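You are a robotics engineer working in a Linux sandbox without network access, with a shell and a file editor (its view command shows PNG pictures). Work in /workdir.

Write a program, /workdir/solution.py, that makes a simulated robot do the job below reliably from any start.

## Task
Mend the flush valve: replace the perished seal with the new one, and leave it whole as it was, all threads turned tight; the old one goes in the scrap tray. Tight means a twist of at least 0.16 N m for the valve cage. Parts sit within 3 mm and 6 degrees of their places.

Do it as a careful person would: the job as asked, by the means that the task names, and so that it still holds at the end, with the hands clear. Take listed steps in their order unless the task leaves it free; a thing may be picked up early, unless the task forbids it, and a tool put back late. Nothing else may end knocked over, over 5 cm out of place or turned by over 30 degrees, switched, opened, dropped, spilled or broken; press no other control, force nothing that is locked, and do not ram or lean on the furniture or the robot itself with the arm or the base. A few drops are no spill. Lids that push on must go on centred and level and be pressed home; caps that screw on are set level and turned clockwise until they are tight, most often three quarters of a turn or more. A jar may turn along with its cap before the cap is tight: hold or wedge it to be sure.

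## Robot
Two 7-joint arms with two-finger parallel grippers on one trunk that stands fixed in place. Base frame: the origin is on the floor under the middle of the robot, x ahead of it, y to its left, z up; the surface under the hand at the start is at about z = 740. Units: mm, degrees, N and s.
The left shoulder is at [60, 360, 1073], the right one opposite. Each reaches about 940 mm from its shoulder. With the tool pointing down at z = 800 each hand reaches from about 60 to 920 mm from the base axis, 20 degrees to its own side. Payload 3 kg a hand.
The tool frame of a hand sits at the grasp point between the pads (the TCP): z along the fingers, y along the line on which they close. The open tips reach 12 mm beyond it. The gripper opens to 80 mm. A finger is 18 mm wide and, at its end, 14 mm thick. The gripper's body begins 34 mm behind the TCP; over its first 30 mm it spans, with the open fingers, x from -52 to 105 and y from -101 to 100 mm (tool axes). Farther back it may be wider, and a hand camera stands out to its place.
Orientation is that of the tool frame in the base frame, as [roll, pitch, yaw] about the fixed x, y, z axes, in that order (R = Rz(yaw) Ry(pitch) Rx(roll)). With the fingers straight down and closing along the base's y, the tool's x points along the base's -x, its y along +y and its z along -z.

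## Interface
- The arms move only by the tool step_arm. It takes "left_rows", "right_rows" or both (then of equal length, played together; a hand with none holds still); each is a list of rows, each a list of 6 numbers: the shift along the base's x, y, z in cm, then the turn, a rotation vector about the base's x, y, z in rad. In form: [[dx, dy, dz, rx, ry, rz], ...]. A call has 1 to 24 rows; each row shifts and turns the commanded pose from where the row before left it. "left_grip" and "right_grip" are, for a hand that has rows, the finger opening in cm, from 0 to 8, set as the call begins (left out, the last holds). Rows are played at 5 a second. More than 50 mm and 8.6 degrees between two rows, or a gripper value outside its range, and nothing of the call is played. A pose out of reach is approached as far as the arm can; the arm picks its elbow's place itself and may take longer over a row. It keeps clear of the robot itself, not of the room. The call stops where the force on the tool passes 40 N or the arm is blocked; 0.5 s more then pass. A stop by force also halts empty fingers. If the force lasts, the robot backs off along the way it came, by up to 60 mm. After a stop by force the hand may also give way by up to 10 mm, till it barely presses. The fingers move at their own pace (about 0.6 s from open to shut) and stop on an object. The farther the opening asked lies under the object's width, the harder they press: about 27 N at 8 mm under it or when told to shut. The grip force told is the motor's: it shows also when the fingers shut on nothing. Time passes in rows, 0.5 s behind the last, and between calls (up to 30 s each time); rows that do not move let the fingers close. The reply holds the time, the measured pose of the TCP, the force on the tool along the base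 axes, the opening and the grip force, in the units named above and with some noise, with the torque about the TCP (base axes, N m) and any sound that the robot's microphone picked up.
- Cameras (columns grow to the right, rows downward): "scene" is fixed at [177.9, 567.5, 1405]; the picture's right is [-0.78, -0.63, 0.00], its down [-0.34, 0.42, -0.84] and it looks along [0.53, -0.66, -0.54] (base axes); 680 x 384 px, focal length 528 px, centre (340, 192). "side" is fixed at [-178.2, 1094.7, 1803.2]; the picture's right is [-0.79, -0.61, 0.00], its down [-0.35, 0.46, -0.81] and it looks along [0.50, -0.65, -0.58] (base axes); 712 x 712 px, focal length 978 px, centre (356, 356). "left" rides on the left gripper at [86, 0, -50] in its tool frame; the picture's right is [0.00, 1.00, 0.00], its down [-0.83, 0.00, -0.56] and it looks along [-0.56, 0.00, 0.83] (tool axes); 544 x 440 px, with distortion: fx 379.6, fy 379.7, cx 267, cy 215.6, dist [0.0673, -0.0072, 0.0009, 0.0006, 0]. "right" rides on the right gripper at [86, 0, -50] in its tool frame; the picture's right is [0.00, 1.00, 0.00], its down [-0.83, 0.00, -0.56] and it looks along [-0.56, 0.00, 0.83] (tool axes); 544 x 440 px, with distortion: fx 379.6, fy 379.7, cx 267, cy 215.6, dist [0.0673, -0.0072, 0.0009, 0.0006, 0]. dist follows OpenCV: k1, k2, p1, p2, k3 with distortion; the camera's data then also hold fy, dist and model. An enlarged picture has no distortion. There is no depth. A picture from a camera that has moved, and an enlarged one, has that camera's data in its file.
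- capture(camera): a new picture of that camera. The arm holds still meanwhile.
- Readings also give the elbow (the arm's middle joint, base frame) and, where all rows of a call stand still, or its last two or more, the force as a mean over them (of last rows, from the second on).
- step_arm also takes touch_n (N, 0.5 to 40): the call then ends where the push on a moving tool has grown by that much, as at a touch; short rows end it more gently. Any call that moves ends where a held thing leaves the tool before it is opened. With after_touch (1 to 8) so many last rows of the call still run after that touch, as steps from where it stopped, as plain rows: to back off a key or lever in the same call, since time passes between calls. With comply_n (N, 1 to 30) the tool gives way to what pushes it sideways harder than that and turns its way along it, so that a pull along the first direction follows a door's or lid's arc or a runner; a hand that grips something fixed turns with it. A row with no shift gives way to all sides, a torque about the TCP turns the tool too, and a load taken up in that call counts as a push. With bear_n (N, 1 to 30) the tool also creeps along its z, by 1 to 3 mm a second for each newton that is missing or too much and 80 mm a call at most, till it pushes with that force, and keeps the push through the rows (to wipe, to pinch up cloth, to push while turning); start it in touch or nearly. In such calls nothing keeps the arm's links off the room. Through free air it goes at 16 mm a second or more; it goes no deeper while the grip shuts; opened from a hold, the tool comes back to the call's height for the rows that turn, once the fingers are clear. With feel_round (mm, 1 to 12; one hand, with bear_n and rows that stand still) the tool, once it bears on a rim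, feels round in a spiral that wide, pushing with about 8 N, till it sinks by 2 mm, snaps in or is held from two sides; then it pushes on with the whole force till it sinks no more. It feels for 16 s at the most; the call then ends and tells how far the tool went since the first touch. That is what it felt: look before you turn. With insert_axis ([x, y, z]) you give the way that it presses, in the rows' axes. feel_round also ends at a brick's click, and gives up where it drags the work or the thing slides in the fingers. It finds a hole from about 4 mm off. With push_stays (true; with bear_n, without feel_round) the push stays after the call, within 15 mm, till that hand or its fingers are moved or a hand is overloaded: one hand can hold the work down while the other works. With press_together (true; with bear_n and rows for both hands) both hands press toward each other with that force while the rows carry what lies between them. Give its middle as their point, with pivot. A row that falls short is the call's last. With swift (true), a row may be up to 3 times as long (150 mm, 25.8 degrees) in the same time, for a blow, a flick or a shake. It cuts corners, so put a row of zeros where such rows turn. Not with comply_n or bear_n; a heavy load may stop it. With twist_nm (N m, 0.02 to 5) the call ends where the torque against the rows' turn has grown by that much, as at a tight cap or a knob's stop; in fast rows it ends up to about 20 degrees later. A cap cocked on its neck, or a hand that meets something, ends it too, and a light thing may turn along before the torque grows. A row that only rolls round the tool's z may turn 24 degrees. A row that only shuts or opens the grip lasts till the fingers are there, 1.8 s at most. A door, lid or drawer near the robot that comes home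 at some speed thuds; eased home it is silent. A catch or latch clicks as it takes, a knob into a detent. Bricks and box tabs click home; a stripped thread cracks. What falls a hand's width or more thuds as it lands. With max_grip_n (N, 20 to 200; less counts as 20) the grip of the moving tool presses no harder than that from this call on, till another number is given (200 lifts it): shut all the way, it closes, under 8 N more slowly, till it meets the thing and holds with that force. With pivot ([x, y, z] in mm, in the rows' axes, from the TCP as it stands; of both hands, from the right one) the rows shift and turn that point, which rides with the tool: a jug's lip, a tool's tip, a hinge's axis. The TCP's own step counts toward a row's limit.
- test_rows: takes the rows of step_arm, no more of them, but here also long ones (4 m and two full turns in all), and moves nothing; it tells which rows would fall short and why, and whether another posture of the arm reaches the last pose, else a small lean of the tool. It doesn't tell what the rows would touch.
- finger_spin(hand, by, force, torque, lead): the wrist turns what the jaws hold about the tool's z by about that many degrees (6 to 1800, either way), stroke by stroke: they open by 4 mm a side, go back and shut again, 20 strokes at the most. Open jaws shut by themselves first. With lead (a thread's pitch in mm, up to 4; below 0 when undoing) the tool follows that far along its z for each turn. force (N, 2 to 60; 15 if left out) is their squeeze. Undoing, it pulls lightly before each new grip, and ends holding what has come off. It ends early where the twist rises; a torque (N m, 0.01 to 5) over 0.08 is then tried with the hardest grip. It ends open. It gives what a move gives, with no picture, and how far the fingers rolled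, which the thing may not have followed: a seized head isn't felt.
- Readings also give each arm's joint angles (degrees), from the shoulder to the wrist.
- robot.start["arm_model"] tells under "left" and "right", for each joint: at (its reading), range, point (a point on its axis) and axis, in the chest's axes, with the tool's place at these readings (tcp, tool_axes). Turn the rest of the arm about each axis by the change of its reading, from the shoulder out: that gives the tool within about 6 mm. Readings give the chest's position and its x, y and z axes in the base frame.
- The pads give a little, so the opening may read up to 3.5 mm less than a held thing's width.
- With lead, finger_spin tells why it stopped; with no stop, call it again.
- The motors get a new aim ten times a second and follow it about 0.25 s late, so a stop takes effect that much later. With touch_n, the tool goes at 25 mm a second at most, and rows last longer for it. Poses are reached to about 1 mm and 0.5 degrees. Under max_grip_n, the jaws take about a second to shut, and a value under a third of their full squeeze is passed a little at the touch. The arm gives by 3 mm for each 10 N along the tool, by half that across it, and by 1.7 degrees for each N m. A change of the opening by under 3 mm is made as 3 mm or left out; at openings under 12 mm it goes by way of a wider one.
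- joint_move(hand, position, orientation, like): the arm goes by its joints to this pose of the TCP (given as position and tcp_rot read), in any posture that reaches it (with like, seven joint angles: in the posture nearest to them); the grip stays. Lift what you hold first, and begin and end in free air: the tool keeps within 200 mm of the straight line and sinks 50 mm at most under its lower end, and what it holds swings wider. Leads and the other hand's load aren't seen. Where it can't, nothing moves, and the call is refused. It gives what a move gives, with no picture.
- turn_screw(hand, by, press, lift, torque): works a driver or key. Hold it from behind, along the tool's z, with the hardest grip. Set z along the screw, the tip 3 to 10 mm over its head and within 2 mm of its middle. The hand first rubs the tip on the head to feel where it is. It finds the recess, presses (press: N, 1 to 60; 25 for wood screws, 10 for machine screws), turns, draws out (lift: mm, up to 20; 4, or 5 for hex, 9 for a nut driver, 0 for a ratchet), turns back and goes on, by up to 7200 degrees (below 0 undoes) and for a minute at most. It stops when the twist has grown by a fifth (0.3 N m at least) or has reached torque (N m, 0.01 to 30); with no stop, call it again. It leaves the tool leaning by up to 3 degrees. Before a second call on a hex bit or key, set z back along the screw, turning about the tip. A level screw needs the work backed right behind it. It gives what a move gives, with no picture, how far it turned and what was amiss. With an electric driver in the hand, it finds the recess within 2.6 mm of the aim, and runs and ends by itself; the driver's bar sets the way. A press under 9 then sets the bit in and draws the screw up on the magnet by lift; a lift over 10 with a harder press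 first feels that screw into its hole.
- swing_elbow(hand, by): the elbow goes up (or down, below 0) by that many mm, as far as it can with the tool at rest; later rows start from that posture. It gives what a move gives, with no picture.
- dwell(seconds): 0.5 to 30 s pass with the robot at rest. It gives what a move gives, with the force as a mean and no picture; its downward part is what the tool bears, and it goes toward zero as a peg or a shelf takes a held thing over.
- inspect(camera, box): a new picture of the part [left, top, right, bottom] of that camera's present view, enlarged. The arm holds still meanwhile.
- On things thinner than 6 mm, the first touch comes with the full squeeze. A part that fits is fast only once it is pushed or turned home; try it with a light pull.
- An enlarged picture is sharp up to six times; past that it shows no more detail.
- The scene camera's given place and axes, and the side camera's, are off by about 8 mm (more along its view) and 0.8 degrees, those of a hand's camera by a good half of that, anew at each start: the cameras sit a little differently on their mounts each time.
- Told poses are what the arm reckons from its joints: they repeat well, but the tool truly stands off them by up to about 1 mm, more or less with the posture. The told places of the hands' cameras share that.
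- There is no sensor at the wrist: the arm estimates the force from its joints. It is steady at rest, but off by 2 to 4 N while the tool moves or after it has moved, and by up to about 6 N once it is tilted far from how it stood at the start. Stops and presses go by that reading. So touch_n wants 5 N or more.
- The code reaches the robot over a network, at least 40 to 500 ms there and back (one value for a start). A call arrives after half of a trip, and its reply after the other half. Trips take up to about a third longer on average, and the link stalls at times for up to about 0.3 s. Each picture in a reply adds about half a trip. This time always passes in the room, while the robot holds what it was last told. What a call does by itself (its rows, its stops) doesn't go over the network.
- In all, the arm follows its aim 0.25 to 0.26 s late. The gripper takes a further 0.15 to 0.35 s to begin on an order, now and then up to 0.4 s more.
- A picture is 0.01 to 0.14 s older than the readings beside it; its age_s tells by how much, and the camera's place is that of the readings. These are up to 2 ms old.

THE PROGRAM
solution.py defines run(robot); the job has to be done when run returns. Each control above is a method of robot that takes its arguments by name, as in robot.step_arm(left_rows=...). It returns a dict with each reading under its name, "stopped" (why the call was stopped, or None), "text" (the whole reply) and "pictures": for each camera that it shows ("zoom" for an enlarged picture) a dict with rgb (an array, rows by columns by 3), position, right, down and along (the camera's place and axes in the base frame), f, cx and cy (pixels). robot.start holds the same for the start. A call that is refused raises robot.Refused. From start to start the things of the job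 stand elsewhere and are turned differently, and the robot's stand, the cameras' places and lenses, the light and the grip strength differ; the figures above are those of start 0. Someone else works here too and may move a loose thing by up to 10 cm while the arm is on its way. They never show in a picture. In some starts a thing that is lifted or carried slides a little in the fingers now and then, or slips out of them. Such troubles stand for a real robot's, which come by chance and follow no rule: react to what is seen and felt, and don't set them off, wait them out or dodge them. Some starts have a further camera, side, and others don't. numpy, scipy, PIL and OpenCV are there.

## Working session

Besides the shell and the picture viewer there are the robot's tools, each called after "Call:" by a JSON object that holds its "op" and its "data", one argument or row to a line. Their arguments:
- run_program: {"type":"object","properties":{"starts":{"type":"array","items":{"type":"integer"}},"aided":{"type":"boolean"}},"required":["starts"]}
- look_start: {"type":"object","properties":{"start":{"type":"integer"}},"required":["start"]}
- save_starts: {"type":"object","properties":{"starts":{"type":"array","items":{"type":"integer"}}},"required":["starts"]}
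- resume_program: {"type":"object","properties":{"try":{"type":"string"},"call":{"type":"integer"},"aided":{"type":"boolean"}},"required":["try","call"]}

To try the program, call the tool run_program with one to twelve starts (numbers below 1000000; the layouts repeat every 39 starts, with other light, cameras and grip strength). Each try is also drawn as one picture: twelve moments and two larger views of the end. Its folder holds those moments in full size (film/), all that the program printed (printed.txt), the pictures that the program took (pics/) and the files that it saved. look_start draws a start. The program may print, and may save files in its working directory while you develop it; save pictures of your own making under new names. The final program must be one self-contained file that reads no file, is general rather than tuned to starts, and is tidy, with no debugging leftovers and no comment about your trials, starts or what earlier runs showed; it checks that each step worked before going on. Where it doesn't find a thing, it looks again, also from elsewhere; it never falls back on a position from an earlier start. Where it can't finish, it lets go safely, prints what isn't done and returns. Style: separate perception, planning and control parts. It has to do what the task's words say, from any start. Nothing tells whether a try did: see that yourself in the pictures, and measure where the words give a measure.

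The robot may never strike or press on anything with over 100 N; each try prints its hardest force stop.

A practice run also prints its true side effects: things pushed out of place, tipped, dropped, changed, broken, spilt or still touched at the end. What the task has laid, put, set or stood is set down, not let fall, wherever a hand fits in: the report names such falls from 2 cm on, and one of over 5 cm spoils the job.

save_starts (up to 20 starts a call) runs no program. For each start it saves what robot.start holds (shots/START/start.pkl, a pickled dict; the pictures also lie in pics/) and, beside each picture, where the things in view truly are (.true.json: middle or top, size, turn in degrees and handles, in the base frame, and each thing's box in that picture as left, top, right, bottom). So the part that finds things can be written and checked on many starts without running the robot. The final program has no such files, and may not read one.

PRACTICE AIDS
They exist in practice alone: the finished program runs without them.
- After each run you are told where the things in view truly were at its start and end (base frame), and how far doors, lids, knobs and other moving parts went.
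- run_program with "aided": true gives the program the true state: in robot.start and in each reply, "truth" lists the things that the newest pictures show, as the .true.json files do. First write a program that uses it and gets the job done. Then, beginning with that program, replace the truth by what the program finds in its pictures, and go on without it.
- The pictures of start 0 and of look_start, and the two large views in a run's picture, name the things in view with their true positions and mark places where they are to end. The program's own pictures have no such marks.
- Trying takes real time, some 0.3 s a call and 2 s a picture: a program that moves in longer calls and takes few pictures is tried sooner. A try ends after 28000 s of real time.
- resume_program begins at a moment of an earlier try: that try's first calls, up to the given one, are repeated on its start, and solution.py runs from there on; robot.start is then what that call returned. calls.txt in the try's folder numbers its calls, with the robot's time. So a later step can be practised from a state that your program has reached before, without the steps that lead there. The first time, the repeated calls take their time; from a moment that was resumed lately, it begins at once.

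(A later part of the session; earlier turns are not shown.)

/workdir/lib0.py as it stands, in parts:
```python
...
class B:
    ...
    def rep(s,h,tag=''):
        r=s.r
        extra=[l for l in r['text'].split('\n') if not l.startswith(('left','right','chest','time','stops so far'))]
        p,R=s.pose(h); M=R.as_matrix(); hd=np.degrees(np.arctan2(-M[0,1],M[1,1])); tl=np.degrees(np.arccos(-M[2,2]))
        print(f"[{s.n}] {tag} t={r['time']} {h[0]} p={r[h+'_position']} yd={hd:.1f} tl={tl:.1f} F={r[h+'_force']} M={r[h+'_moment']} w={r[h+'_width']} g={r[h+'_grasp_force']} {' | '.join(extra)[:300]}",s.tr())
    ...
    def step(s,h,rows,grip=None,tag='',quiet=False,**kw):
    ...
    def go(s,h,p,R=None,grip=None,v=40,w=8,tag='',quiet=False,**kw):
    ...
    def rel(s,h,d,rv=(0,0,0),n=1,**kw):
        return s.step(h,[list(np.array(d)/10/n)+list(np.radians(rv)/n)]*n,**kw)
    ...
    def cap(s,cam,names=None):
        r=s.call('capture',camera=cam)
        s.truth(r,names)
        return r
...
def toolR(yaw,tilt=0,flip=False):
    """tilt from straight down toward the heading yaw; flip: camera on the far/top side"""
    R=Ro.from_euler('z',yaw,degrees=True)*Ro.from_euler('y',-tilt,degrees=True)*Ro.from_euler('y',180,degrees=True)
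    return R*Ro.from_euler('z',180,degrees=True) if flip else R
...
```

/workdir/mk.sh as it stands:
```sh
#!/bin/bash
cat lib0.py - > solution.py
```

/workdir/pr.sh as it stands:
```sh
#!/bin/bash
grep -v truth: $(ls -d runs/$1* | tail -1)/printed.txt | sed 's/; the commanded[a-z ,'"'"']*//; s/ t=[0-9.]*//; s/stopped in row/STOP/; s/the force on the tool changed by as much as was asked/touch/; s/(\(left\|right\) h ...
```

```bash
cd /workdir; ls -ld --time-style=full-iso runs/*/ | awk '{print $7,$9}'; for r in runs/*/; do echo $r $(tail -1 $r/calls.txt); done; ls -l --time-style=full-iso runs/014_start0/ runs/014_start0/pics/*.png | awk '{print $7,$9}'; ./pr.sh 014 | sed 's/ F=.*M=/ M=/' | cut -c1-150 | grep tight; sed -n '5,12p;110,118p' runs/014_start0/calls.txt
```

```text
15:52:58.593270230 runs/003_start0/
15:54:51.053265179 runs/004_start0/
15:58:57.325254119 runs/005_start0/
16:07:50.749230164 runs/006_start0/
16:23:29.213188019 runs/007_start0/
16:34:15.993158972 runs/008_start0/
16:48:43.417120017 runs/009_start0/
17:02:44.217082258 runs/010_start0/
17:15:25.021048091 runs/011_start0/
17:38:29.828985901 runs/012_start0/
17:44:16.408970336 runs/013_start0/
18:35:04.572833447 runs/014_start0/
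runs/003_start0/ 13 5.0 s inspect
runs/004_start0/ 16 8.8 s inspect
runs/005_start0/ 22 20.3 s capture
runs/006_start0/ 35 51.9 s step_arm
runs/007_start0/ 81 123.3 s capture
runs/008_start0/ 83 127.1 s capture
runs/009_start0/ 99 145.1 s inspect
runs/010_start0/ 132 185.0 s inspect
runs/011_start0/ 132 187.3 s inspect
runs/012_start0/ 182 247.8 s capture
runs/013_start0/ 4 9.4 s step_arm
runs/014_start0/ 190 364.7 s capture
00:00:00.000000000 runs/014_start0/pics/000_left.png
00:00:00.000000000 runs/014_start0/pics/000_right.png
00:00:00.000000000 runs/014_start0/pics/000_scene.png
00:00:00.000000000 runs/014_start0/pics/000_side.png
00:00:00.000000000 runs/014_start0/pics/091_left.png
00:00:00.000000000 runs/014_start0/pics/104_left.png
00:00:00.000000000 runs/014_start0/pics/106_left.png
00:00:00.000000000 runs/014_start0/pics/114_left.png
00:00:00.000000000 runs/014_start0/pics/126_left.png
00:00:00.000000000 runs/014_start0/pics/133_left.png
00:00:00.000000000 runs/014_start0/pics/217_right.png
00:00:00.000000000 runs/014_start0/pics/228_scene.png
 
 
 
00:00:00.000000000 calls.txt
18:35:04.540833448 film
00:00:00.000000000 film.png
18:34:29.791088083 pics
18:34:29.800835008 printed.txt
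17:45:18.563140459 solution.py
[116] tight0 l p=[710.0,-20.4,847.4] yd=95.8 tl=89.9 M=[0.24,0.22,0.01] w=54.5 g=27.0  valcage[710,-20,824]y75t0
[121] tight1 l p=[710.0,-20.1,848.4] yd=95.6 tl=90.0 M=[0.47,0.21,-0.27] w=54.5 g=27.1  valcage[710,-20,824]y28t0
[126] tight2 l p=[709.8,-20.4,848.7] yd=95.5 tl=90.0 M=[0.34,0.1,-0.23] w=54.5 g=27.0  valcage[710,-20,823]y-18t0
[131] tight3 l p=[709.7,-20.0,849.4] yd=95.7 tl=90.1 M=[0.41,0.1,-0.17] w=54.3 g=26.7  valcage[710,-20,823]y-64t0
[136] tight4 l p=[709.8,-20.1,850.6] yd=95.7 tl=90.0 M=[0.41,0.21,-0.16] w=54.7 g=27.4  valcage[710,-20,822]y-110t0
[141] tight5 l p=[709.7,-20.0,851.1] yd=95.8 tl=89.9 M=[0.73,0.25,-0.39] w=53.8 g=26.8  valcage[710,-20,822]y-156t0
[146] tight6 l p=[709.8,-19.8,851.5] yd=95.8 tl=90.0 M=[0.47,0.2,-0.21] w=55.2 g=26.9  valcage[710,-20,821]y157t0
[151] tight7 l p=[709.9,-20.1,852.5] yd=95.6 tl=90.0 M=[0.6,0.23,-0.21] w=53.8 g=27.1  valcage[710,-20,821]y111t0
[156] tight8 l p=[709.8,-20.1,853.4] yd=95.6 tl=90.0 M=[0.44,0.22,-0.4] w=55.0 g=26.2  valcage[710,-20,820]y65t0
[161] tight9 l p=[709.9,-19.8,853.6] yd=95.8 tl=89.9 M=[0.3,0.14,-0.37] w=54.1 g=26.6  valcage[710,-20,820]y19t0
[166] tight10 l p=[709.9,-19.6,854.0] yd=95.7 tl=90.0 M=[0.32,0.18,-0.31] w=55.2 g=26.5  valcage[710,-20,819]y-27t0
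[171] tight11 l p=[709.8,-19.4,855.6] yd=108.9 tl=90.0 M=[0.22,0.28,-0.36] w=54.7 g=26.8 STOP 17  the torque grew by the amount asked[710,-20,819]y-58
5 10.6 s step_arm
6 12.5 s step_arm
7 14.5 s step_arm
8 16.2 s step_arm
9 17.9 s step_arm
10 19.9 s step_arm
11 21.9 s step_arm
12 22.9 s step_arm
110 193.9 s joint_move
111 195.9 s step_arm
112 198.1 s step_arm
113 199.5 s step_arm
114 200.3 s step_arm
115 202.0 s step_arm
116 207.8 s step_arm
117 209.0 s step_arm
118 211.0 s step_arm
```

View /workdir/runs/014_start0/film.png

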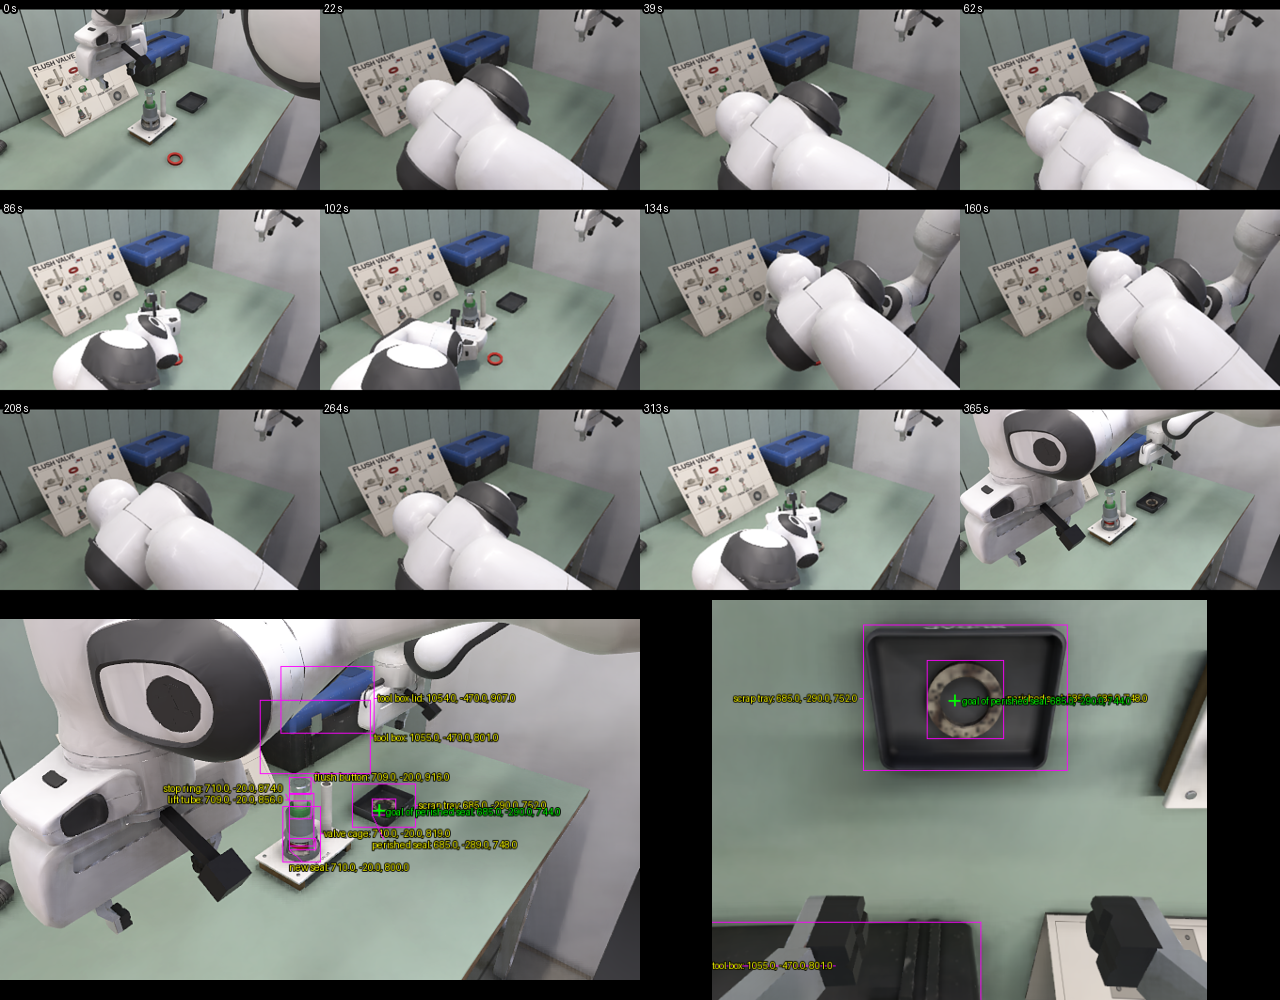

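```bash
cd /workdir; ./mk.sh <<'E'
import warnings; warnings.simplefilter('ignore')
def T(b,name):
    t=b.r['truth']
    if isinstance(t,dict): t=t.get('things',t)
    for x in t:
        if x['name']==name: return np.array(x.get('centre',x.get('top')))
def both(b,tl,tr):
    rows={};n=1
    for h,(p,R) in (('left',tl),('right',tr)):
        p0,R0=b.cmd[h]; rows[h]=np.r_[(p-p0)/10,(R*R0.inv()).as_rotvec()]
        n=max(n,int(max(np.linalg.norm(p-p0)/45,np.degrees(np.linalg.norm(rows[h][3:]))/8.3))+1); b.cmd[h]=(p,R)
    b.r=b.robot.step_arm(**{h+'_rows':[list(map(float,r/n))]*n for h,r in rows.items()}); b.rep('left'); b.rep('right')
def aim(P,yaw,tilt,inTool):
    R=toolR(yaw,tilt); return P-R.apply(inTool),R
def run(robot):
    b=B(robot); b.watch=['new seal']
    V=T(b,'valve cage')*[1,1,0]; S=T(b,'new seal'); G=V+[0,0,874]
    al=np.degrees(np.arctan2(V[1]-360,V[0]-60))
    both(b,aim(V+[0,90,740],0,-10,[-120,0,380]),aim(G,35,25,[-60,0,270]))
    b.cap('left'); b.cap('right')
    both(b,aim(G,al+40,12,[-20,25,125]),aim(V+[-25,-270,740],0,0,[-100,0,280]))
    b.cap('left'); b.cap('right')
    b.go('left',*aim(G,al-5,10,[-70,-30,110]),v=45); b.cap('left')
    b.go('left',*aim(G,al-55,12,[0,0,120]),v=45); b.cap('left')
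    S2=T(b,'new seal')
    if S2 is not None and np.linalg.norm(S2-S)>3: print('MOVED',S,S2); S=S2
    if S[1]-V[1]<130 and S[0]-V[0]>-150: return
    R=toolR(-20 if S[1]-V[1]>130 else -80,12 if np.hypot(S[0]-60,S[1]-360)>780 else 0)
    b.go('left',[S[0],S[1],980],R,v=45)
    b.go('left',[S[0],S[1],830],R,v=45); b.cap('left')
    S2=T(b,'new seal')
    if S2 is not None and np.linalg.norm(S2-S)>3: print('MOVED',S,S2); S=S2; b.go('left',[S[0],S[1],830],R)
    b.go('left',[S[0],S[1],754.5],R,v=20,grip=72); b.cap('left')
    b.step('left',[[0]*6]+[[0,0,1,0,0,0]]*7,grip=53); b.cap('left')
    b.rel('left',[-60,100,0],n=6); b.rel('left',[60,-100,0],n=6); b.cap('left')
E
```

```text
(no output)
```

Call:
{"op": "run_program", "data": {
  "starts": [7,11,12,15,18,23,25,27],
  "aided": true
}}

```text
start 7: the program ran to its end; ended at 23 s after 20 calls; force stops 0; side effects: none; picture: runs/015_start7/film.png
truly, at the start (base frame, mm): new seal middle [770.0, 97.0, 744.0], turned 94.0 degrees; lift tube middle [760.0, -70.0, 856.0], turned -90.0 degrees; stop ring middle [760.0, -70.0, 874.0], turned -90.0 degrees; flush button middle [760.0, -70.0, 916.0], turned -90.0 degrees; valve cage middle [760.0, -70.0, 819.0], turned -90.0 degrees; perished seal middle [760.0, -70.0, 800.0], turned -90.0 degrees; scrap tray top [735.0, -340.0, 744.0], turned -90.0 degrees; scrap tray middle [735.0, -340.0, 752.0], turned -90.0 degrees
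truly, at the end (base frame, mm): new seal middle [774.0, 104.0, 744.0], turned 93.0 degrees; lift tube middle [760.0, -70.0, 856.0], turned -90.0 degrees; stop ring middle [760.0, -70.0, 874.0], turned -90.0 degrees; flush button middle [760.0, -70.0, 916.0], turned -90.0 degrees; valve cage middle [760.0, -70.0, 819.0], turned -90.0 degrees; perished seal middle [760.0, -70.0, 800.0], turned -90.0 degrees; scrap tray top [735.0, -340.0, 744.0], turned -90.0 degrees; scrap tray middle [735.0, -340.0, 752.0], turned -90.0 degrees; leaflet middle [1047.0, -21.0, 873.0], turned -87.0 degrees
[0]  t=2.4 l p=[700.7, 30.2, 1134.0] yd=0.2 tl=9.3 F=[-4.8, 1.5, 1.2] M=[0.01, -0.67, 0.03] w=80.0 g=0.0  newseal[770,97,744]y94t0
[0]  t=2.4 r p=[622.5, -166.9, 1094.2] yd=34.8 tl=24.8 F=[0.8, 0.6, -0.1] M=[0.02, 0.21, -0.05] w=80.0 g=0.0  newseal[770,97,744]y94t0
   truth: new seal [770.0, 97.0, 744.0] y94.0 t0
   truth: new seal [770.0, 97.0, 744.0] y94.0 t0
[2]  t=5.5 l p=[711.5, -90.7, 990.5] yd=8.5 tl=12.5 F=[-2.7, 0.0, -0.9] M=[0.06, -0.44, 0.11] w=80.0 g=0.1  newseal[770,97,744]y94t0
[2]  t=5.5 r p=[635.4, -339.4, 1021.0] yd=0.2 tl=0.3 F=[1.0, 0.9, -0.2] M=[-0.12, 0.13, 0.05] w=80.0 g=0.1  newseal[770,97,744]y94t0
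   truth: new seal [770.0, 97.0, 744.0] y94.0 t0
   truth: new seal [770.0, 97.0, 744.0] y94.0 t0
[5]  t=7.7 l p=[700.3, 17.4, 968.6] yd=-36.7 tl=10.5 F=[-2.1, -0.3, 1.7] M=[0.07, -0.22, 0.16] w=80.0 g=0.0  newseal[770,97,744]y94t0
   truth: new seal [770.0, 97.0, 744.0] y94.0 t0
[7]  t=10.1 l p=[751.2, -34.3, 989.3] yd=-86.4 tl=12.7 F=[-1.7, 1.4, 0.0] M=[-0.14, -0.24, 0.13] w=80.0 g=0.1  newseal[770,97,744]y94t0
   truth: new seal [770.0, 97.0, 744.0] y94.0 t0
[9]  t=12.9 l p=[762.5, 107.2, 977.5] yd=-20.0 tl=0.7 F=[-2.7, 1.2, -0.3] M=[-0.15, -0.43, 0.04] w=80.0 g=0.0  newseal[770,97,744]y94t0
[10]  t=14.3 l p=[763.2, 107.9, 828.7] yd=-20.0 tl=0.8 F=[-3.6, 0.6, -0.5] M=[-0.11, -0.47, 0.06] w=80.0 g=0.1  newseal[770,97,744]y94t0
   truth: new seal [770.0, 97.0, 744.0] y94.0 t0
[12]  t=15.9 l p=[762.6, 108.1, 752.4] yd=-20.0 tl=0.7 F=[-2.7, 1.1, 0.5] M=[-0.05, -0.37, 0.01] w=72.0 g=0.0  newseal[770,97,744]y94t0
   truth: new seal [770.0, 97.0, 744.0] y94.0 t0
[14]  t=19.0 l p=[762.6, 107.9, 822.5] yd=-20.0 tl=0.6 F=[-2.7, 1.7, -1.2] M=[-0.09, -0.41, -0.02] w=54.0 g=0.0  newseal[774,104,744]y93t0
   truth: new seal [774.0, 104.0, 744.0] y93.0 t0
[16]  t=21.1 l p=[702.9, 207.7, 821.9] yd=-20.0 tl=0.7 F=[-4.4, 0.3, -1.1] M=[0.04, -0.51, -0.08] w=54.0 g=0.0  newseal[774,104,744]y93t0
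[17]  t=22.9 l p=[762.5, 107.8, 821.5] yd=-20.0 tl=0.5 F=[-2.5, 1.2, -0.9] M=[-0.21, -0.29, 0.02] w=54.0 g=0.0  newseal[774,104,744]y93t0
   truth: new seal [774.0, 104.0, 744.0] y93.0 t0

start 11: the program ran to its end; ended at 23 s after 20 calls; force stops 0; side effects: fv seal is still touched; picture: runs/015_start11/film.png
truly, at the start (base frame, mm): new seal middle [628.0, 230.0, 744.0], turned -119.0 degrees; lift tube middle [660.0, 80.0, 856.0], turned -90.0 degrees; stop ring middle [660.0, 80.0, 874.0], turned -90.0 degrees; flush button middle [660.0, 80.0, 916.0], turned -90.0 degrees; valve cage middle [660.0, 80.0, 819.0], turned -90.0 degrees; perished seal middle [660.0, 80.0, 800.0], turned -90.0 degrees; scrap tray top [635.0, -190.0, 744.0], turned -90.0 degrees; scrap tray middle [635.0, -190.0, 752.0], turned -90.0 degrees
truly, at the end (base frame, mm): new seal middle [628.0, 230.0, 813.0], turned -119.0 degrees; lift tube middle [660.0, 80.0, 856.0], turned -90.0 degrees; stop ring middle [660.0, 80.0, 874.0], turned -90.0 degrees; flush button middle [660.0, 80.0, 916.0], turned -90.0 degrees; valve cage middle [660.0, 80.0, 819.0], turned -90.0 degrees; perished seal middle [660.0, 80.0, 800.0], turned -90.0 degrees; scrap tray top [635.0, -190.0, 744.0], turned -90.0 degrees; scrap tray middle [635.0, -190.0, 752.0], turned -90.0 degrees; leaflet middle [934.0, 136.0, 873.0], turned -100.0 degrees
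[0]  t=1.9 l p=[607.4, 170.2, 1135.1] yd=0.2 tl=9.9 F=[-1.8, 1.3, -0.6] M=[-0.13, -0.24, 0.17] w=79.9 g=0.1  newseal[628,230,744]y-119t0
[0]  t=1.9 r p=[522.0, -15.6, 1093.9] yd=34.8 tl=25.0 F=[-2.1, -0.9, 1.4] M=[0.08, -0.13, -0.11] w=79.9 g=0.1  newseal[628,230,744]y-119t0
   truth: new seal [628.0, 230.0, 744.0] y-119.0 t0
   truth: new seal [628.0, 230.0, 744.0] y-119.0 t0
[2]  t=4.4 l p=[621.6, 43.2, 992.5] yd=15.0 tl=12.1 F=[-0.4, 0.1, -1.0] M=[-0.14, -0.09, 0.02] w=79.9 g=0.1  newseal[628,230,744]y-119t0
[2]  t=4.4 r p=[535.0, -190.6, 1020.6] yd=0.1 tl=0.2 F=[-1.5, -0.4, 0.3] M=[-0.08, -0.02, 0.02] w=79.9 g=0.0  newseal[628,230,744]y-119t0
   truth: new seal [628.0, 230.0, 744.0] y-119.0 t0
   truth: new seal [628.0, 230.0, 744.0] y-119.0 t0
[5]  t=6.8 l p=[598.3, 149.4, 970.2] yd=-30.1 tl=10.3 F=[-0.9, -1.0, 1.3] M=[0.16, -0.26, 0.03] w=79.9 g=0.0  newseal[628,230,744]y-119t0
   truth: new seal [628.0, 230.0, 744.0] y-119.0 t0
[7]  t=9.2 l p=[655.0, 105.3, 990.0] yd=-80.1 tl=12.2 F=[0.0, 0.1, 0.9] M=[-0.09, -0.14, 0.15] w=79.9 g=0.2  newseal[628,230,744]y-119t0
   truth: new seal [628.0, 230.0, 744.0] y-119.0 t0
[9]  t=11.8 l p=[626.8, 230.1, 979.4] yd=-19.8 tl=0.1 F=[0.3, -1.5, -1.1] M=[0.19, -0.09, -0.02] w=79.9 g=0.0  newseal[628,230,744]y-119t0
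[10]  t=13.3 l p=[627.6, 229.9, 830.0] yd=-20.0 tl=0.1 F=[-0.4, 0.7, -0.2] M=[-0.16, -0.11, -0.02] w=79.9 g=0.1  newseal[628,230,744]y-119t0
   truth: new seal [628.0, 230.0, 744.0] y-119.0 t0
[12]  t=15.1 l p=[627.4, 230.2, 754.6] yd=-20.0 tl=0.0 F=[-0.3, 1.1, 0.9] M=[-0.2, -0.06, 0.1] w=71.9 g=0.0  newseal[628,230,744]y-119t0
   truth: new seal [628.0, 230.0, 744.0] y-119.0 t0
[14]  t=18.1 l p=[626.6, 230.4, 823.6] yd=-20.0 tl=0.1 F=[0.1, 0.0, -1.4] M=[-0.14, -0.21, 0.0] w=51.5 g=0.5  newseal[627,230,813]y-119t0
   truth: new seal [627.0, 230.0, 814.0] y-119.0 t0
[16]  t=20.2 l p=[567.4, 330.6, 824.3] yd=-20.0 tl=0.1 F=[-1.3, -0.4, -0.9] M=[-0.01, -0.26, 0.09] w=51.5 g=0.4  newseal[568,330,814]y-119t0
[17]  t=22.1 l p=[626.9, 230.2, 823.8] yd=-20.0 tl=0.1 F=[0.7, 0.8, -0.8] M=[-0.06, -0.02, 0.04] w=51.5 g=0.4  newseal[628,230,814]y-119t0
   truth: new seal [628.0, 230.0, 813.0] y-119.0 t0

start 12: the program ran to its end; ended at 22 s after 20 calls; force stops 0; side effects: fv seal is still touched; picture: runs/015_start12/film.png
truly, at the start (base frame, mm): new seal middle [818.0, 306.0, 744.0], turned 74.0 degrees; lift tube middle [810.0, 130.0, 856.0], turned -90.0 degrees; stop ring middle [810.0, 130.0, 874.0], turned -90.0 degrees; flush button middle [810.0, 130.0, 916.0], turned -90.0 degrees; valve cage middle [810.0, 130.0, 819.0], turned -90.0 degrees; perished seal middle [810.0, 130.0, 800.0], turned -90.0 degrees; scrap tray top [785.0, -140.0, 744.0], turned -90.0 degrees; scrap tray middle [785.0, -140.0, 752.0], turned -90.0 degrees
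truly, at the end (base frame, mm): new seal middle [818.0, 305.0, 813.0], turned 74.0 degrees; lift tube middle [810.0, 130.0, 856.0], turned -90.0 degrees; stop ring middle [810.0, 130.0, 874.0], turned -90.0 degrees; flush button middle [810.0, 130.0, 916.0], turned -90.0 degrees; valve cage middle [810.0, 130.0, 819.0], turned -90.0 degrees; perished seal middle [810.0, 130.0, 800.0], turned -90.0 degrees; scrap tray top [785.0, -140.0, 744.0], turned -90.0 degrees; leaflet middle [1021.0, 110.0, 873.0], turned -89.0 degrees; scrap tray middle [785.0, -140.0, 752.0], turned -90.0 degrees
[0]  t=2.6 l p=[757.6, 220.0, 1134.9] yd=0.2 tl=9.9 F=[-1.3, -0.1, 0.4] M=[0.07, -0.21, -0.01] w=80.1 g=0.2  newseal[818,306,744]y74t0
[0]  t=2.6 r p=[672.3, 33.3, 1093.8] yd=35.1 tl=25.2 F=[-0.6, -2.4, 0.2] M=[0.33, 0.09, -0.04] w=80.1 g=0.0  newseal[818,306,744]y74t0
   truth: new seal [818.0, 306.0, 744.0] y74.0 t0
   truth: new seal [818.0, 306.0, 744.0] y74.0 t0
[2]  t=5.3 l p=[777.1, 90.5, 992.0] yd=22.8 tl=12.2 F=[-3.4, -0.1, -1.0] M=[-0.06, -0.24, 0.01] w=80.1 g=0.0  newseal[818,306,744]y74t0
[2]  t=5.3 r p=[685.3, -140.4, 1020.2] yd=-0.2 tl=0.1 F=[-0.1, -0.3, 1.2] M=[0.07, 0.0, 0.02] w=80.1 g=0.2  newseal[818,306,744]y74t0
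   truth: new seal [818.0, 306.0, 744.0] y74.0 t0
   truth: new seal [818.0, 306.0, 744.0] y74.0 t0
[5]  t=7.3 l p=[738.8, 191.8, 970.1] yd=-22.3 tl=10.0 F=[-1.0, 0.7, 0.3] M=[-0.08, -0.09, 0.02] w=80.1 g=0.1  newseal[818,306,744]y74t0
   truth: new seal [818.0, 306.0, 744.0] y74.0 t0
[7]  t=10.1 l p=[801.2, 153.8, 991.1] yd=-72.1 tl=11.9 F=[-1.4, 1.2, 0.7] M=[-0.09, -0.1, 0.07] w=80.1 g=0.0  newseal[818,306,744]y74t0
   truth: new seal [818.0, 306.0, 744.0] y74.0 t0
[9]  t=12.3 l p=[816.4, 306.0, 980.5] yd=-19.9 tl=0.3 F=[-1.5, 0.4, -1.5] M=[0.06, -0.14, 0.06] w=80.1 g=0.1  newseal[818,306,744]y74t0
[10]  t=14.0 l p=[816.7, 306.1, 830.6] yd=-20.0 tl=0.2 F=[-0.8, -1.4, -0.7] M=[0.21, -0.07, -0.06] w=80.1 g=0.1  newseal[818,306,744]y74t0
   truth: new seal [818.0, 306.0, 744.0] y74.0 t0
[12]  t=15.5 l p=[816.7, 306.1, 755.2] yd=-20.0 tl=0.0 F=[-2.4, -1.3, 1.3] M=[0.02, -0.37, 0.12] w=71.9 g=0.1  newseal[818,306,744]y74t0
   truth: new seal [818.0, 306.0, 744.0] y74.0 t0
[14]  t=18.1 l p=[816.5, 306.0, 824.5] yd=-20.0 tl=0.0 F=[-1.3, -0.4, -1.5] M=[0.01, -0.13, 0.04] w=52.1 g=1.2  newseal[818,305,813]y74t0
   truth: new seal [818.0, 305.0, 813.0] y74.0 t0
[16]  t=20.0 l p=[756.6, 406.0, 824.9] yd=-20.0 tl=0.1 F=[-0.3, 0.0, -0.2] M=[-0.12, -0.03, -0.01] w=52.1 g=0.1  newseal[758,405,814]y74t0
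[17]  t=21.8 l p=[816.7, 305.8, 824.4] yd=-20.0 tl=0.1 F=[-2.0, 1.0, -0.9] M=[-0.27, -0.11, 0.05] w=52.1 g=0.7  newseal[818,305,813]y74t0
   truth: new seal [818.0, 305.0, 813.0] y74.0 t0

start 15: the program ran to its end; ended at 20 s after 20 calls; force stops 0; side effects: none; picture: runs/015_start15/film.png
truly, at the start (base frame, mm): new seal middle [745.0, 224.0, 744.0], turned 177.0 degrees; lift tube middle [760.0, 30.0, 856.0], turned -90.0 degrees; stop ring middle [760.0, 30.0, 874.0], turned -90.0 degrees; flush button middle [760.0, 30.0, 916.0], turned -90.0 degrees; valve cage middle [760.0, 30.0, 819.0], turned -90.0 degrees; perished seal middle [760.0, 30.0, 800.0], turned -90.0 degrees; scrap tray top [735.0, -240.0, 744.0], turned -90.0 degrees; scrap tray middle [735.0, -240.0, 752.0], turned -90.0 degrees
truly, at the end (base frame, mm): new seal middle [746.0, 224.0, 744.0], turned 176.0 degrees; lift tube middle [760.0, 30.0, 856.0], turned -90.0 degrees; stop ring middle [760.0, 30.0, 874.0], turned -90.0 degrees; flush button middle [760.0, 30.0, 916.0], turned -90.0 degrees; valve cage middle [760.0, 30.0, 819.0], turned -90.0 degrees; perished seal middle [760.0, 30.0, 800.0], turned -90.0 degrees; scrap tray top [735.0, -240.0, 744.0], turned -90.0 degrees; leaflet middle [996.0, 174.0, 873.0], turned -110.0 degrees; scrap tray middle [735.0, -240.0, 752.0], turned -90.0 degrees
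[0]  t=2.1 l p=[708.3, 119.8, 1134.6] yd=-0.1 tl=9.9 F=[-0.7, 0.8, 1.2] M=[-0.06, -0.09, -0.09] w=80.1 g=0.1  newseal[745,224,744]y177t0
[0]  t=2.1 r p=[621.8, -66.4, 1093.6] yd=35.0 tl=24.9 F=[0.3, 0.5, -0.1] M=[-0.03, -0.11, -0.01] w=80.1 g=0.0  newseal[745,224,744]y177t0
   truth: new seal [745.0, 224.0, 744.0] y177.0 t0
   truth: new seal [745.0, 224.0, 744.0] y177.0 t0
[2]  t=4.1 l p=[723.0, -5.9, 992.8] yd=15.1 tl=12.1 F=[0.3, -0.9, 0.6] M=[-0.02, 0.11, -0.03] w=80.1 g=0.0  newseal[745,224,744]y177t0
[2]  t=4.1 r p=[635.6, -239.2, 1021.0] yd=0.0 tl=0.1 F=[0.3, 1.8, -0.4] M=[-0.21, 0.09, -0.07] w=80.1 g=0.0  newseal[745,224,744]y177t0
   truth: new seal [745.0, 224.0, 744.0] y177.0 t0
   truth: new seal [745.0, 224.0, 744.0] y177.0 t0
[5]  t=6.2 l p=[699.1, 99.7, 971.1] yd=-30.3 tl=10.3 F=[-1.1, -1.7, 0.1] M=[0.13, -0.12, -0.02] w=80.1 g=0.0  newseal[745,224,744]y177t0
   truth: new seal [745.0, 224.0, 744.0] y177.0 t0
[7]  t=8.3 l p=[755.9, 54.3, 992.0] yd=-80.4 tl=12.0 F=[-0.2, 0.4, 0.9] M=[-0.14, -0.01, -0.05] w=80.1 g=0.1  newseal[745,224,744]y177t0
   truth: new seal [745.0, 224.0, 744.0] y177.0 t0
[9]  t=10.6 l p=[745.4, 223.4, 980.6] yd=-19.8 tl=0.1 F=[-0.4, 0.3, 0.8] M=[-0.13, -0.11, 0.06] w=80.1 g=0.1  newseal[745,224,744]y177t0
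[10]  t=11.9 l p=[745.5, 224.1, 830.7] yd=-20.0 tl=0.1 F=[0.1, -0.1, 0.9] M=[-0.06, 0.17, -0.05] w=80.1 g=0.0  newseal[745,224,744]y177t0
   truth: new seal [745.0, 224.0, 744.0] y177.0 t0
[12]  t=13.4 l p=[745.1, 223.8, 755.2] yd=-20.0 tl=0.1 F=[-0.3, 0.7, 2.0] M=[-0.12, -0.05, 0.03] w=72.0 g=0.1  newseal[745,224,744]y177t0
   truth: new seal [745.0, 224.0, 744.0] y177.0 t0
[14]  t=16.1 l p=[745.3, 224.5, 824.5] yd=-20.0 tl=0.1 F=[-0.6, 0.0, -0.1] M=[0.02, -0.02, 0.04] w=54.0 g=0.0  newseal[746,224,744]y176t0
   truth: new seal [746.0, 224.0, 744.0] y176.0 t0
[16]  t=18.0 l p=[685.3, 324.3, 824.9] yd=-20.0 tl=0.2 F=[-0.1, -1.2, 0.4] M=[0.14, -0.03, 0.01] w=54.0 g=0.0  newseal[746,224,744]y176t0
[17]  t=19.8 l p=[745.6, 224.6, 825.0] yd=-20.0 tl=0.1 F=[0.2, 0.6, 0.6] M=[-0.11, 0.11, -0.02] w=54.0 g=0.0  newseal[746,224,744]y176t0
   truth: new seal [746.0, 224.0, 744.0] y176.0 t0

start 18: the program ran to its end; ended at 22 s after 20 calls; force stops 0; side effects: fv seal is still touched; picture: runs/015_start18/film.png
truly, at the start (base frame, mm): new seal middle [487.0, 0.0, 744.0], turned -53.0 degrees; lift tube middle [660.0, 30.0, 856.0], turned -90.0 degrees; stop ring middle [660.0, 30.0, 874.0], turned -90.0 degrees; flush button middle [660.0, 30.0, 916.0], turned -90.0 degrees; valve cage middle [660.0, 30.0, 819.0], turned -90.0 degrees; perished seal middle [660.0, 30.0, 800.0], turned -90.0 degrees; scrap tray top [635.0, -240.0, 744.0], turned -90.0 degrees; leaflet middle [866.0, 43.0, 873.0], turned -74.0 degrees; scrap tray middle [635.0, -240.0, 752.0], turned -90.0 degrees
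truly, at the end (base frame, mm): new seal middle [487.0, 1.0, 813.0], turned -53.0 degrees; lift tube middle [660.0, 30.0, 856.0], turned -90.0 degrees; stop ring middle [660.0, 30.0, 874.0], turned -90.0 degrees; flush button middle [660.0, 30.0, 916.0], turned -90.0 degrees; valve cage middle [660.0, 30.0, 819.0], turned -90.0 degrees; perished seal middle [660.0, 30.0, 800.0], turned -90.0 degrees; scrap tray top [635.0, -240.0, 744.0], turned -90.0 degrees; scrap tray middle [635.0, -240.0, 752.0], turned -90.0 degrees; leaflet middle [866.0, 43.0, 873.0], turned -74.0 degrees
[0]  t=1.8 l p=[607.7, 120.0, 1135.1] yd=-0.0 tl=10.0 F=[1.1, -1.0, -1.2] M=[0.14, 0.22, 0.01] w=80.0 g=0.1  newseal[487,0,744]y-53t0
[0]  t=1.8 r p=[521.3, -66.8, 1093.1] yd=35.0 tl=25.2 F=[-0.3, 0.2, -0.4] M=[-0.01, 0.18, 0.17] w=80.0 g=0.0  newseal[487,0,744]y-53t0
   truth: new seal [487.0, 0.0, 744.0] y-53.0 t0
   truth: new seal [487.0, 0.0, 744.0] y-53.0 t0
[2]  t=4.9 l p=[620.5, -2.1, 992.4] yd=11.3 tl=11.8 F=[1.2, -3.2, -2.4] M=[0.38, 0.07, 0.16] w=80.0 g=0.0  newseal[487,0,744]y-53t0
[2]  t=4.9 r p=[535.2, -239.3, 1019.9] yd=0.0 tl=0.1 F=[1.1, -0.6, 0.9] M=[-0.05, -0.07, 0.16] w=80.0 g=0.1  newseal[487,0,744]y-53t0
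   truth: new seal [487.0, 0.0, 744.0] y-53.0 t0
   truth: new seal [487.0, 0.0, 744.0] y-53.0 t0
[5]  t=8.0 l p=[603.6, 103.8, 969.2] yd=-33.8 tl=10.1 F=[0.8, 0.5, -0.5] M=[-0.09, -0.01, -0.02] w=80.0 g=0.1  newseal[487,0,744]y-53t0
   truth: new seal [487.0, 0.0, 744.0] y-53.0 t0
[7]  t=10.2 l p=[657.8, 55.2, 991.2] yd=-84.0 tl=11.9 F=[-0.1, -0.1, -1.3] M=[0.0, -0.04, 0.07] w=80.0 g=0.1  newseal[487,0,744]y-53t0
   truth: new seal [487.0, 0.0, 744.0] y-53.0 t0
[9]  t=12.1 l p=[487.2, -0.2, 979.9] yd=-80.0 tl=0.1 F=[0.7, -1.0, -0.6] M=[0.16, 0.06, 0.11] w=80.0 g=0.0  newseal[487,0,744]y-53t0
[10]  t=13.6 l p=[486.8, -0.4, 829.9] yd=-80.1 tl=0.1 F=[-0.3, 0.9, -0.8] M=[-0.08, -0.05, -0.02] w=80.0 g=0.0  newseal[487,0,744]y-53t0
   truth: new seal [487.0, 0.0, 744.0] y-53.0 t0
[12]  t=15.2 l p=[487.3, -0.6, 753.5] yd=-80.0 tl=0.1 F=[0.7, -0.9, 0.2] M=[0.12, 0.1, 0.13] w=72.0 g=0.1  newseal[487,0,744]y-53t0
   truth: new seal [487.0, 0.0, 744.0] y-53.0 t0
[14]  t=18.3 l p=[487.0, 0.5, 823.7] yd=-80.0 tl=0.1 F=[1.7, -1.2, -2.1] M=[0.04, 0.1, 0.11] w=53.2 g=0.6  newseal[487,1,813]y-53t0
   truth: new seal [487.0, 1.0, 813.0] y-53.0 t0
[16]  t=20.3 l p=[428.1, 100.1, 824.2] yd=-80.0 tl=0.0 F=[1.6, -2.5, -1.8] M=[0.28, 0.11, 0.07] w=53.2 g=0.7  newseal[428,101,813]y-53t0
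[17]  t=22.2 l p=[486.9, 0.2, 823.8] yd=-80.0 tl=0.2 F=[0.1, 1.3, -0.2] M=[-0.09, 0.05, 0.03] w=53.2 g=0.4  newseal[487,1,813]y-53t0
   truth: new seal [487.0, 1.0, 813.0] y-53.0 t0

start 23: the program ran to its end; ended at 10 s after 10 calls; force stops 0; side effects: none; picture: runs/015_start23/film.png
truly, at the start (base frame, mm): new seal middle [743.0, -89.0, 744.0], turned 0.0 degrees; lift tube middle [610.0, -20.0, 856.0], turned -90.0 degrees; stop ring middle [610.0, -20.0, 874.0], turned -90.0 degrees; flush button middle [610.0, -20.0, 916.0], turned -90.0 degrees; valve cage middle [610.0, -20.0, 819.0], turned -90.0 degrees; perished seal middle [610.0, -20.0, 800.0], turned -90.0 degrees; scrap tray top [585.0, -290.0, 744.0], turned -90.0 degrees; scrap tray middle [585.0, -290.0, 752.0], turned -90.0 degrees
truly, at the end (base frame, mm): new seal middle [743.0, -89.0, 744.0], turned 0.0 degrees; lift tube middle [610.0, -20.0, 856.0], turned -90.0 degrees; stop ring middle [610.0, -20.0, 874.0], turned -90.0 degrees; flush button middle [610.0, -20.0, 916.0], turned -90.0 degrees; valve cage middle [610.0, -20.0, 819.0], turned -90.0 degrees; perished seal middle [610.0, -20.0, 800.0], turned -90.0 degrees; scrap tray top [585.0, -290.0, 744.0], turned -90.0 degrees; scrap tray middle [585.0, -290.0, 752.0], turned -90.0 degrees; leaflet middle [921.0, 65.0, 873.0], turned -93.0 degrees
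[0]  t=1.9 l p=[558.0, 70.3, 1135.1] yd=0.1 tl=10.3 F=[1.9, 1.1, 1.0] M=[0.05, 0.06, -0.02] w=80.0 g=0.1  newseal[743,-89,744]y0t0
[0]  t=1.9 r p=[471.6, -116.4, 1093.0] yd=35.0 tl=24.9 F=[0.0, -1.1, 0.2] M=[0.03, -0.04, 0.04] w=80.0 g=0.0  newseal[743,-89,744]y0t0
   truth: new seal [743.0, -89.0, 744.0] y0.0 t0
   truth: new seal [743.0, -89.0, 744.0] y0.0 t0
[2]  t=4.4 l p=[567.2, -49.0, 992.8] yd=5.2 tl=12.1 F=[1.8, 1.3, -0.3] M=[-0.04, 0.0, -0.08] w=80.0 g=0.0  newseal[743,-89,744]y0t0
[2]  t=4.4 r p=[485.0, -289.8, 1020.8] yd=-0.2 tl=0.3 F=[-1.2, -0.1, 1.5] M=[-0.11, -0.17, -0.02] w=80.0 g=0.0  newseal[743,-89,744]y0t0
   truth: new seal [743.0, -89.0, 744.0] y0.0 t0
   truth: new seal [743.0, -89.0, 744.0] y0.0 t0
[5]  t=6.8 l p=[560.8, 59.4, 969.3] yd=-40.1 tl=10.1 F=[2.2, 0.5, 0.6] M=[-0.06, 0.12, -0.15] w=80.0 g=0.1  newseal[743,-89,744]y0t0
   truth: new seal [743.0, -89.0, 744.0] y0.0 t0
[7]  t=9.2 l p=[610.5, 4.7, 990.5] yd=-90.0 tl=12.1 F=[1.3, 0.5, 0.7] M=[-0.09, 0.02, -0.11] w=80.0 g=0.0  newseal[743,-89,744]y0t0
   truth: new seal [743.0, -89.0, 744.0] y0.0 t0

start 25: the program ran to its end; ended at 22 s after 20 calls; force stops 0; side effects: fv seal is still touched; picture: runs/015_start25/film.png
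truly, at the start (base frame, mm): new seal middle [694.0, 196.0, 744.0], turned -143.0 degrees; lift tube middle [660.0, -20.0, 856.0], turned -90.0 degrees; stop ring middle [660.0, -20.0, 874.0], turned -90.0 degrees; flush button middle [660.0, -20.0, 916.0], turned -90.0 degrees; valve cage middle [660.0, -20.0, 819.0], turned -90.0 degrees; perished seal middle [660.0, -20.0, 800.0], turned -90.0 degrees; scrap tray top [635.0, -290.0, 744.0], turned -90.0 degrees; scrap tray middle [635.0, -290.0, 752.0], turned -90.0 degrees; leaflet middle [912.0, 45.0, 873.0], turned -106.0 degrees
truly, at the end (base frame, mm): new seal middle [694.0, 195.0, 813.0], turned -143.0 degrees; lift tube middle [660.0, -20.0, 856.0], turned -90.0 degrees; stop ring middle [660.0, -20.0, 874.0], turned -90.0 degrees; flush button middle [660.0, -20.0, 916.0], turned -90.0 degrees; valve cage middle [660.0, -20.0, 819.0], turned -90.0 degrees; perished seal middle [660.0, -20.0, 800.0], turned -90.0 degrees; scrap tray top [635.0, -290.0, 744.0], turned -90.0 degrees; leaflet middle [912.0, 45.0, 873.0], turned -106.0 degrees; scrap tray middle [635.0, -290.0, 752.0], turned -90.0 degrees; torch middle [995.0, 480.0, 762.0], turned -65.0 degrees
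[0]  t=2.0 l p=[607.9, 69.3, 1134.9] yd=0.2 tl=9.9 F=[0.0, -0.8, 0.5] M=[0.11, 0.02, -0.09] w=80.1 g=0.1  newseal[694,196,744]y-143t0
[0]  t=2.0 r p=[521.8, -117.5, 1093.8] yd=35.0 tl=24.8 F=[-0.2, 0.9, 1.7] M=[-0.14, 0.17, -0.03] w=80.1 g=0.0  newseal[694,196,744]y-143t0
   truth: new seal [694.0, 196.0, 744.0] y-143.0 t0
   truth: new seal [694.0, 196.0, 744.0] y-143.0 t0
[2]  t=4.4 l p=[618.5, -50.7, 992.5] yd=7.7 tl=11.7 F=[-0.8, -0.1, -0.5] M=[0.03, -0.11, 0.11] w=80.1 g=0.1  newseal[694,196,744]y-143t0
[2]  t=4.4 r p=[535.5, -290.5, 1020.5] yd=-0.3 tl=0.2 F=[0.1, 0.4, 1.1] M=[0.0, 0.16, -0.07] w=80.1 g=0.0  newseal[694,196,744]y-143t0
   truth: new seal [694.0, 196.0, 744.0] y-143.0 t0
   truth: new seal [694.0, 196.0, 744.0] y-143.0 t0
[5]  t=6.8 l p=[608.3, 57.3, 969.8] yd=-37.4 tl=10.1 F=[-0.7, 0.6, -0.2] M=[-0.24, -0.15, -0.11] w=80.1 g=0.0  newseal[694,196,744]y-143t0
   truth: new seal [694.0, 196.0, 744.0] y-143.0 t0
[7]  t=9.2 l p=[659.1, 5.2, 991.0] yd=-87.5 tl=12.1 F=[-1.6, -0.1, 0.9] M=[-0.02, -0.18, -0.05] w=80.1 g=0.1  newseal[694,196,744]y-143t0
   truth: new seal [694.0, 196.0, 744.0] y-143.0 t0
[9]  t=11.8 l p=[693.4, 195.3, 979.2] yd=-19.9 tl=0.1 F=[-1.1, -0.7, 0.6] M=[0.0, -0.15, 0.05] w=80.1 g=0.1  newseal[694,196,744]y-143t0
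[10]  t=13.2 l p=[693.9, 195.1, 829.5] yd=-20.1 tl=0.0 F=[-1.7, 0.1, 0.3] M=[-0.02, -0.07, -0.03] w=80.1 g=0.0  newseal[694,196,744]y-143t0
   truth: new seal [694.0, 196.0, 744.0] y-143.0 t0
[12]  t=14.9 l p=[693.8, 195.4, 753.6] yd=-20.0 tl=0.0 F=[-1.5, -0.1, 1.1] M=[0.06, -0.07, -0.02] w=72.1 g=0.0  newseal[694,196,744]y-143t0
   truth: new seal [694.0, 196.0, 744.0] y-143.0 t0
[14]  t=17.7 l p=[693.5, 195.7, 823.2] yd=-20.0 tl=0.0 F=[-1.5, -0.5, -1.3] M=[0.14, -0.15, -0.01] w=53.2 g=0.5  newseal[694,196,813]y-143t0
   truth: new seal [694.0, 196.0, 813.0] y-143.0 t0
[16]  t=19.7 l p=[633.7, 295.3, 824.1] yd=-20.1 tl=0.1 F=[0.1, -0.3, 0.8] M=[0.18, -0.11, 0.05] w=53.2 g=0.5  newseal[634,296,813]y-143t0
[17]  t=21.6 l p=[693.1, 194.8, 823.1] yd=-20.0 tl=0.2 F=[-0.8, -0.2, 0.0] M=[0.06, -0.01, -0.03] w=53.2 g=0.6  newseal[693,195,813]y-143t0
   truth: new seal [694.0, 195.0, 813.0] y-143.0 t0

start 27: the program ran to its end; ended at 21 s after 20 calls; force stops 0; side effects: none; picture: runs/015_start27/film.png
truly, at the start (base frame, mm): new seal middle [510.0, 179.0, 744.0], turned -66.0 degrees; lift tube middle [710.0, 80.0, 856.0], turned -90.0 degrees; stop ring middle [710.0, 80.0, 874.0], turned -90.0 degrees; flush button middle [710.0, 80.0, 916.0], turned -90.0 degrees; valve cage middle [710.0, 80.0, 819.0], turned -90.0 degrees; perished seal middle [710.0, 80.0, 800.0], turned -90.0 degrees; scrap tray top [685.0, -190.0, 744.0], turned -90.0 degrees; scrap tray middle [685.0, -190.0, 752.0], turned -90.0 degrees
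truly, at the end (base frame, mm): new seal middle [510.0, 180.0, 744.0], turned -65.0 degrees; lift tube middle [710.0, 80.0, 856.0], turned -90.0 degrees; stop ring middle [710.0, 80.0, 874.0], turned -90.0 degrees; flush button middle [710.0, 80.0, 916.0], turned -90.0 degrees; valve cage middle [710.0, 80.0, 819.0], turned -90.0 degrees; perished seal middle [710.0, 80.0, 800.0], turned -90.0 degrees; scrap tray top [685.0, -190.0, 744.0], turned -90.0 degrees; scrap tray middle [685.0, -190.0, 752.0], turned -90.0 degrees
[0]  t=2.1 l p=[658.2, 169.4, 1135.0] yd=-0.0 tl=10.0 F=[-0.8, -0.1, 1.1] M=[0.18, -0.08, 0.08] w=80.0 g=0.1  newseal[510,179,744]y-66t0
[0]  t=2.1 r p=[571.6, -16.5, 1093.3] yd=34.9 tl=25.1 F=[0.1, -0.3, 0.6] M=[0.13, -0.09, 0.02] w=80.0 g=0.0  newseal[510,179,744]y-66t0
   truth: new seal [510.0, 179.0, 744.0] y-66.0 t0
   truth: new seal [510.0, 179.0, 744.0] y-66.0 t0
[2]  t=4.5 l p=[672.9, 43.1, 991.9] yd=16.8 tl=11.7 F=[-0.9, -0.7, 0.3] M=[0.19, -0.09, 0.04] w=80.0 g=0.0  newseal[510,179,744]y-66t0
[2]  t=4.5 r p=[584.8, -190.0, 1020.3] yd=-0.2 tl=0.1 F=[-0.9, -0.2, -0.3] M=[-0.02, -0.19, 0.0] w=80.0 g=0.1  newseal[510,179,744]y-66t0
   truth: new seal [510.0, 179.0, 744.0] y-66.0 t0
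   truth: new seal [510.0, 179.0, 744.0] y-66.0 t0
[5]  t=6.7 l p=[646.3, 148.0, 970.4] yd=-28.5 tl=10.2 F=[-1.1, 0.2, 0.9] M=[0.08, -0.3, 0.15] w=80.0 g=0.0  newseal[510,179,744]y-66t0
   truth: new seal [510.0, 179.0, 744.0] y-66.0 t0
[7]  t=8.9 l p=[704.4, 104.6, 991.6] yd=-78.1 tl=12.2 F=[-1.3, -0.2, 0.4] M=[-0.12, -0.29, 0.18] w=80.0 g=0.1  newseal[510,179,744]y-66t0
   truth: new seal [510.0, 179.0, 744.0] y-66.0 t0
[9]  t=10.9 l p=[509.6, 178.8, 980.3] yd=-80.1 tl=0.2 F=[-0.6, 0.6, 1.3] M=[0.02, 0.05, 0.21] w=80.0 g=0.1  newseal[510,179,744]y-66t0
[10]  t=12.5 l p=[509.0, 178.9, 830.1] yd=-80.1 tl=0.1 F=[-0.8, 0.7, 0.4] M=[0.02, -0.06, 0.21] w=80.0 g=0.1  newseal[510,179,744]y-66t0
   truth: new seal [510.0, 179.0, 744.0] y-66.0 t0
[12]  t=14.1 l p=[508.8, 178.1, 753.9] yd=-80.1 tl=0.1 F=[-0.5, 0.0, 0.8] M=[0.01, -0.15, 0.11] w=72.0 g=0.0  newseal[510,179,744]y-66t0
   truth: new seal [510.0, 179.0, 744.0] y-66.0 t0
[14]  t=16.9 l p=[508.3, 179.1, 824.0] yd=-80.2 tl=0.1 F=[-0.3, 1.1, 0.5] M=[0.05, -0.13, -0.01] w=52.9 g=0.1  newseal[510,180,744]y-65t0
   truth: new seal [510.0, 180.0, 744.0] y-65.0 t0
[16]  t=18.9 l p=[449.1, 278.4, 824.2] yd=-80.2 tl=0.2 F=[0.0, 0.5, 0.0] M=[0.14, -0.03, -0.03] w=52.9 g=0.0  newseal[510,180,744]y-65t0
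[17]  t=20.7 l p=[508.6, 179.0, 823.9] yd=-80.2 tl=0.2 F=[-1.6, 0.5, 0.7] M=[-0.07, -0.26, 0.13] w=52.9 g=0.1  newseal[510,180,744]y-65t0
   truth: new seal [510.0, 180.0, 744.0] y-65.0 t0
```

```bash
cd /workdir; ls -ld --time-style=full-iso runs/*/ | awk '{print $7,$9}' | tail -8; for r in $(ls -d runs/*/ | tail -8); do ls -l --time-style=full-iso $r/solution.py | awk '{print $7}'; tail -1 $r/calls.txt; done | paste - -
```

```text
18:46:05.428803768 runs/015_start11/
18:45:54.552804257 runs/015_start12/
18:45:37.144805039 runs/015_start15/
18:46:02.856803884 runs/015_start18/
18:45:01.276806649 runs/015_start23/
18:45:59.868804018 runs/015_start25/
18:45:32.512805247 runs/015_start27/
18:45:41.640804837 runs/015_start7/
18:43:40.387626556	20 22.5 s capture
18:43:36.713751290	20 21.8 s capture
18:44:20.526718668	20 19.8 s capture
18:43:40.329102739	20 22.3 s capture
18:44:18.953045789	10 9.4 s capture
18:43:40.275797270	20 21.7 s capture
18:44:16.468829435	20 20.8 s capture
18:44:19.598779934	20 23.1 s capture
```

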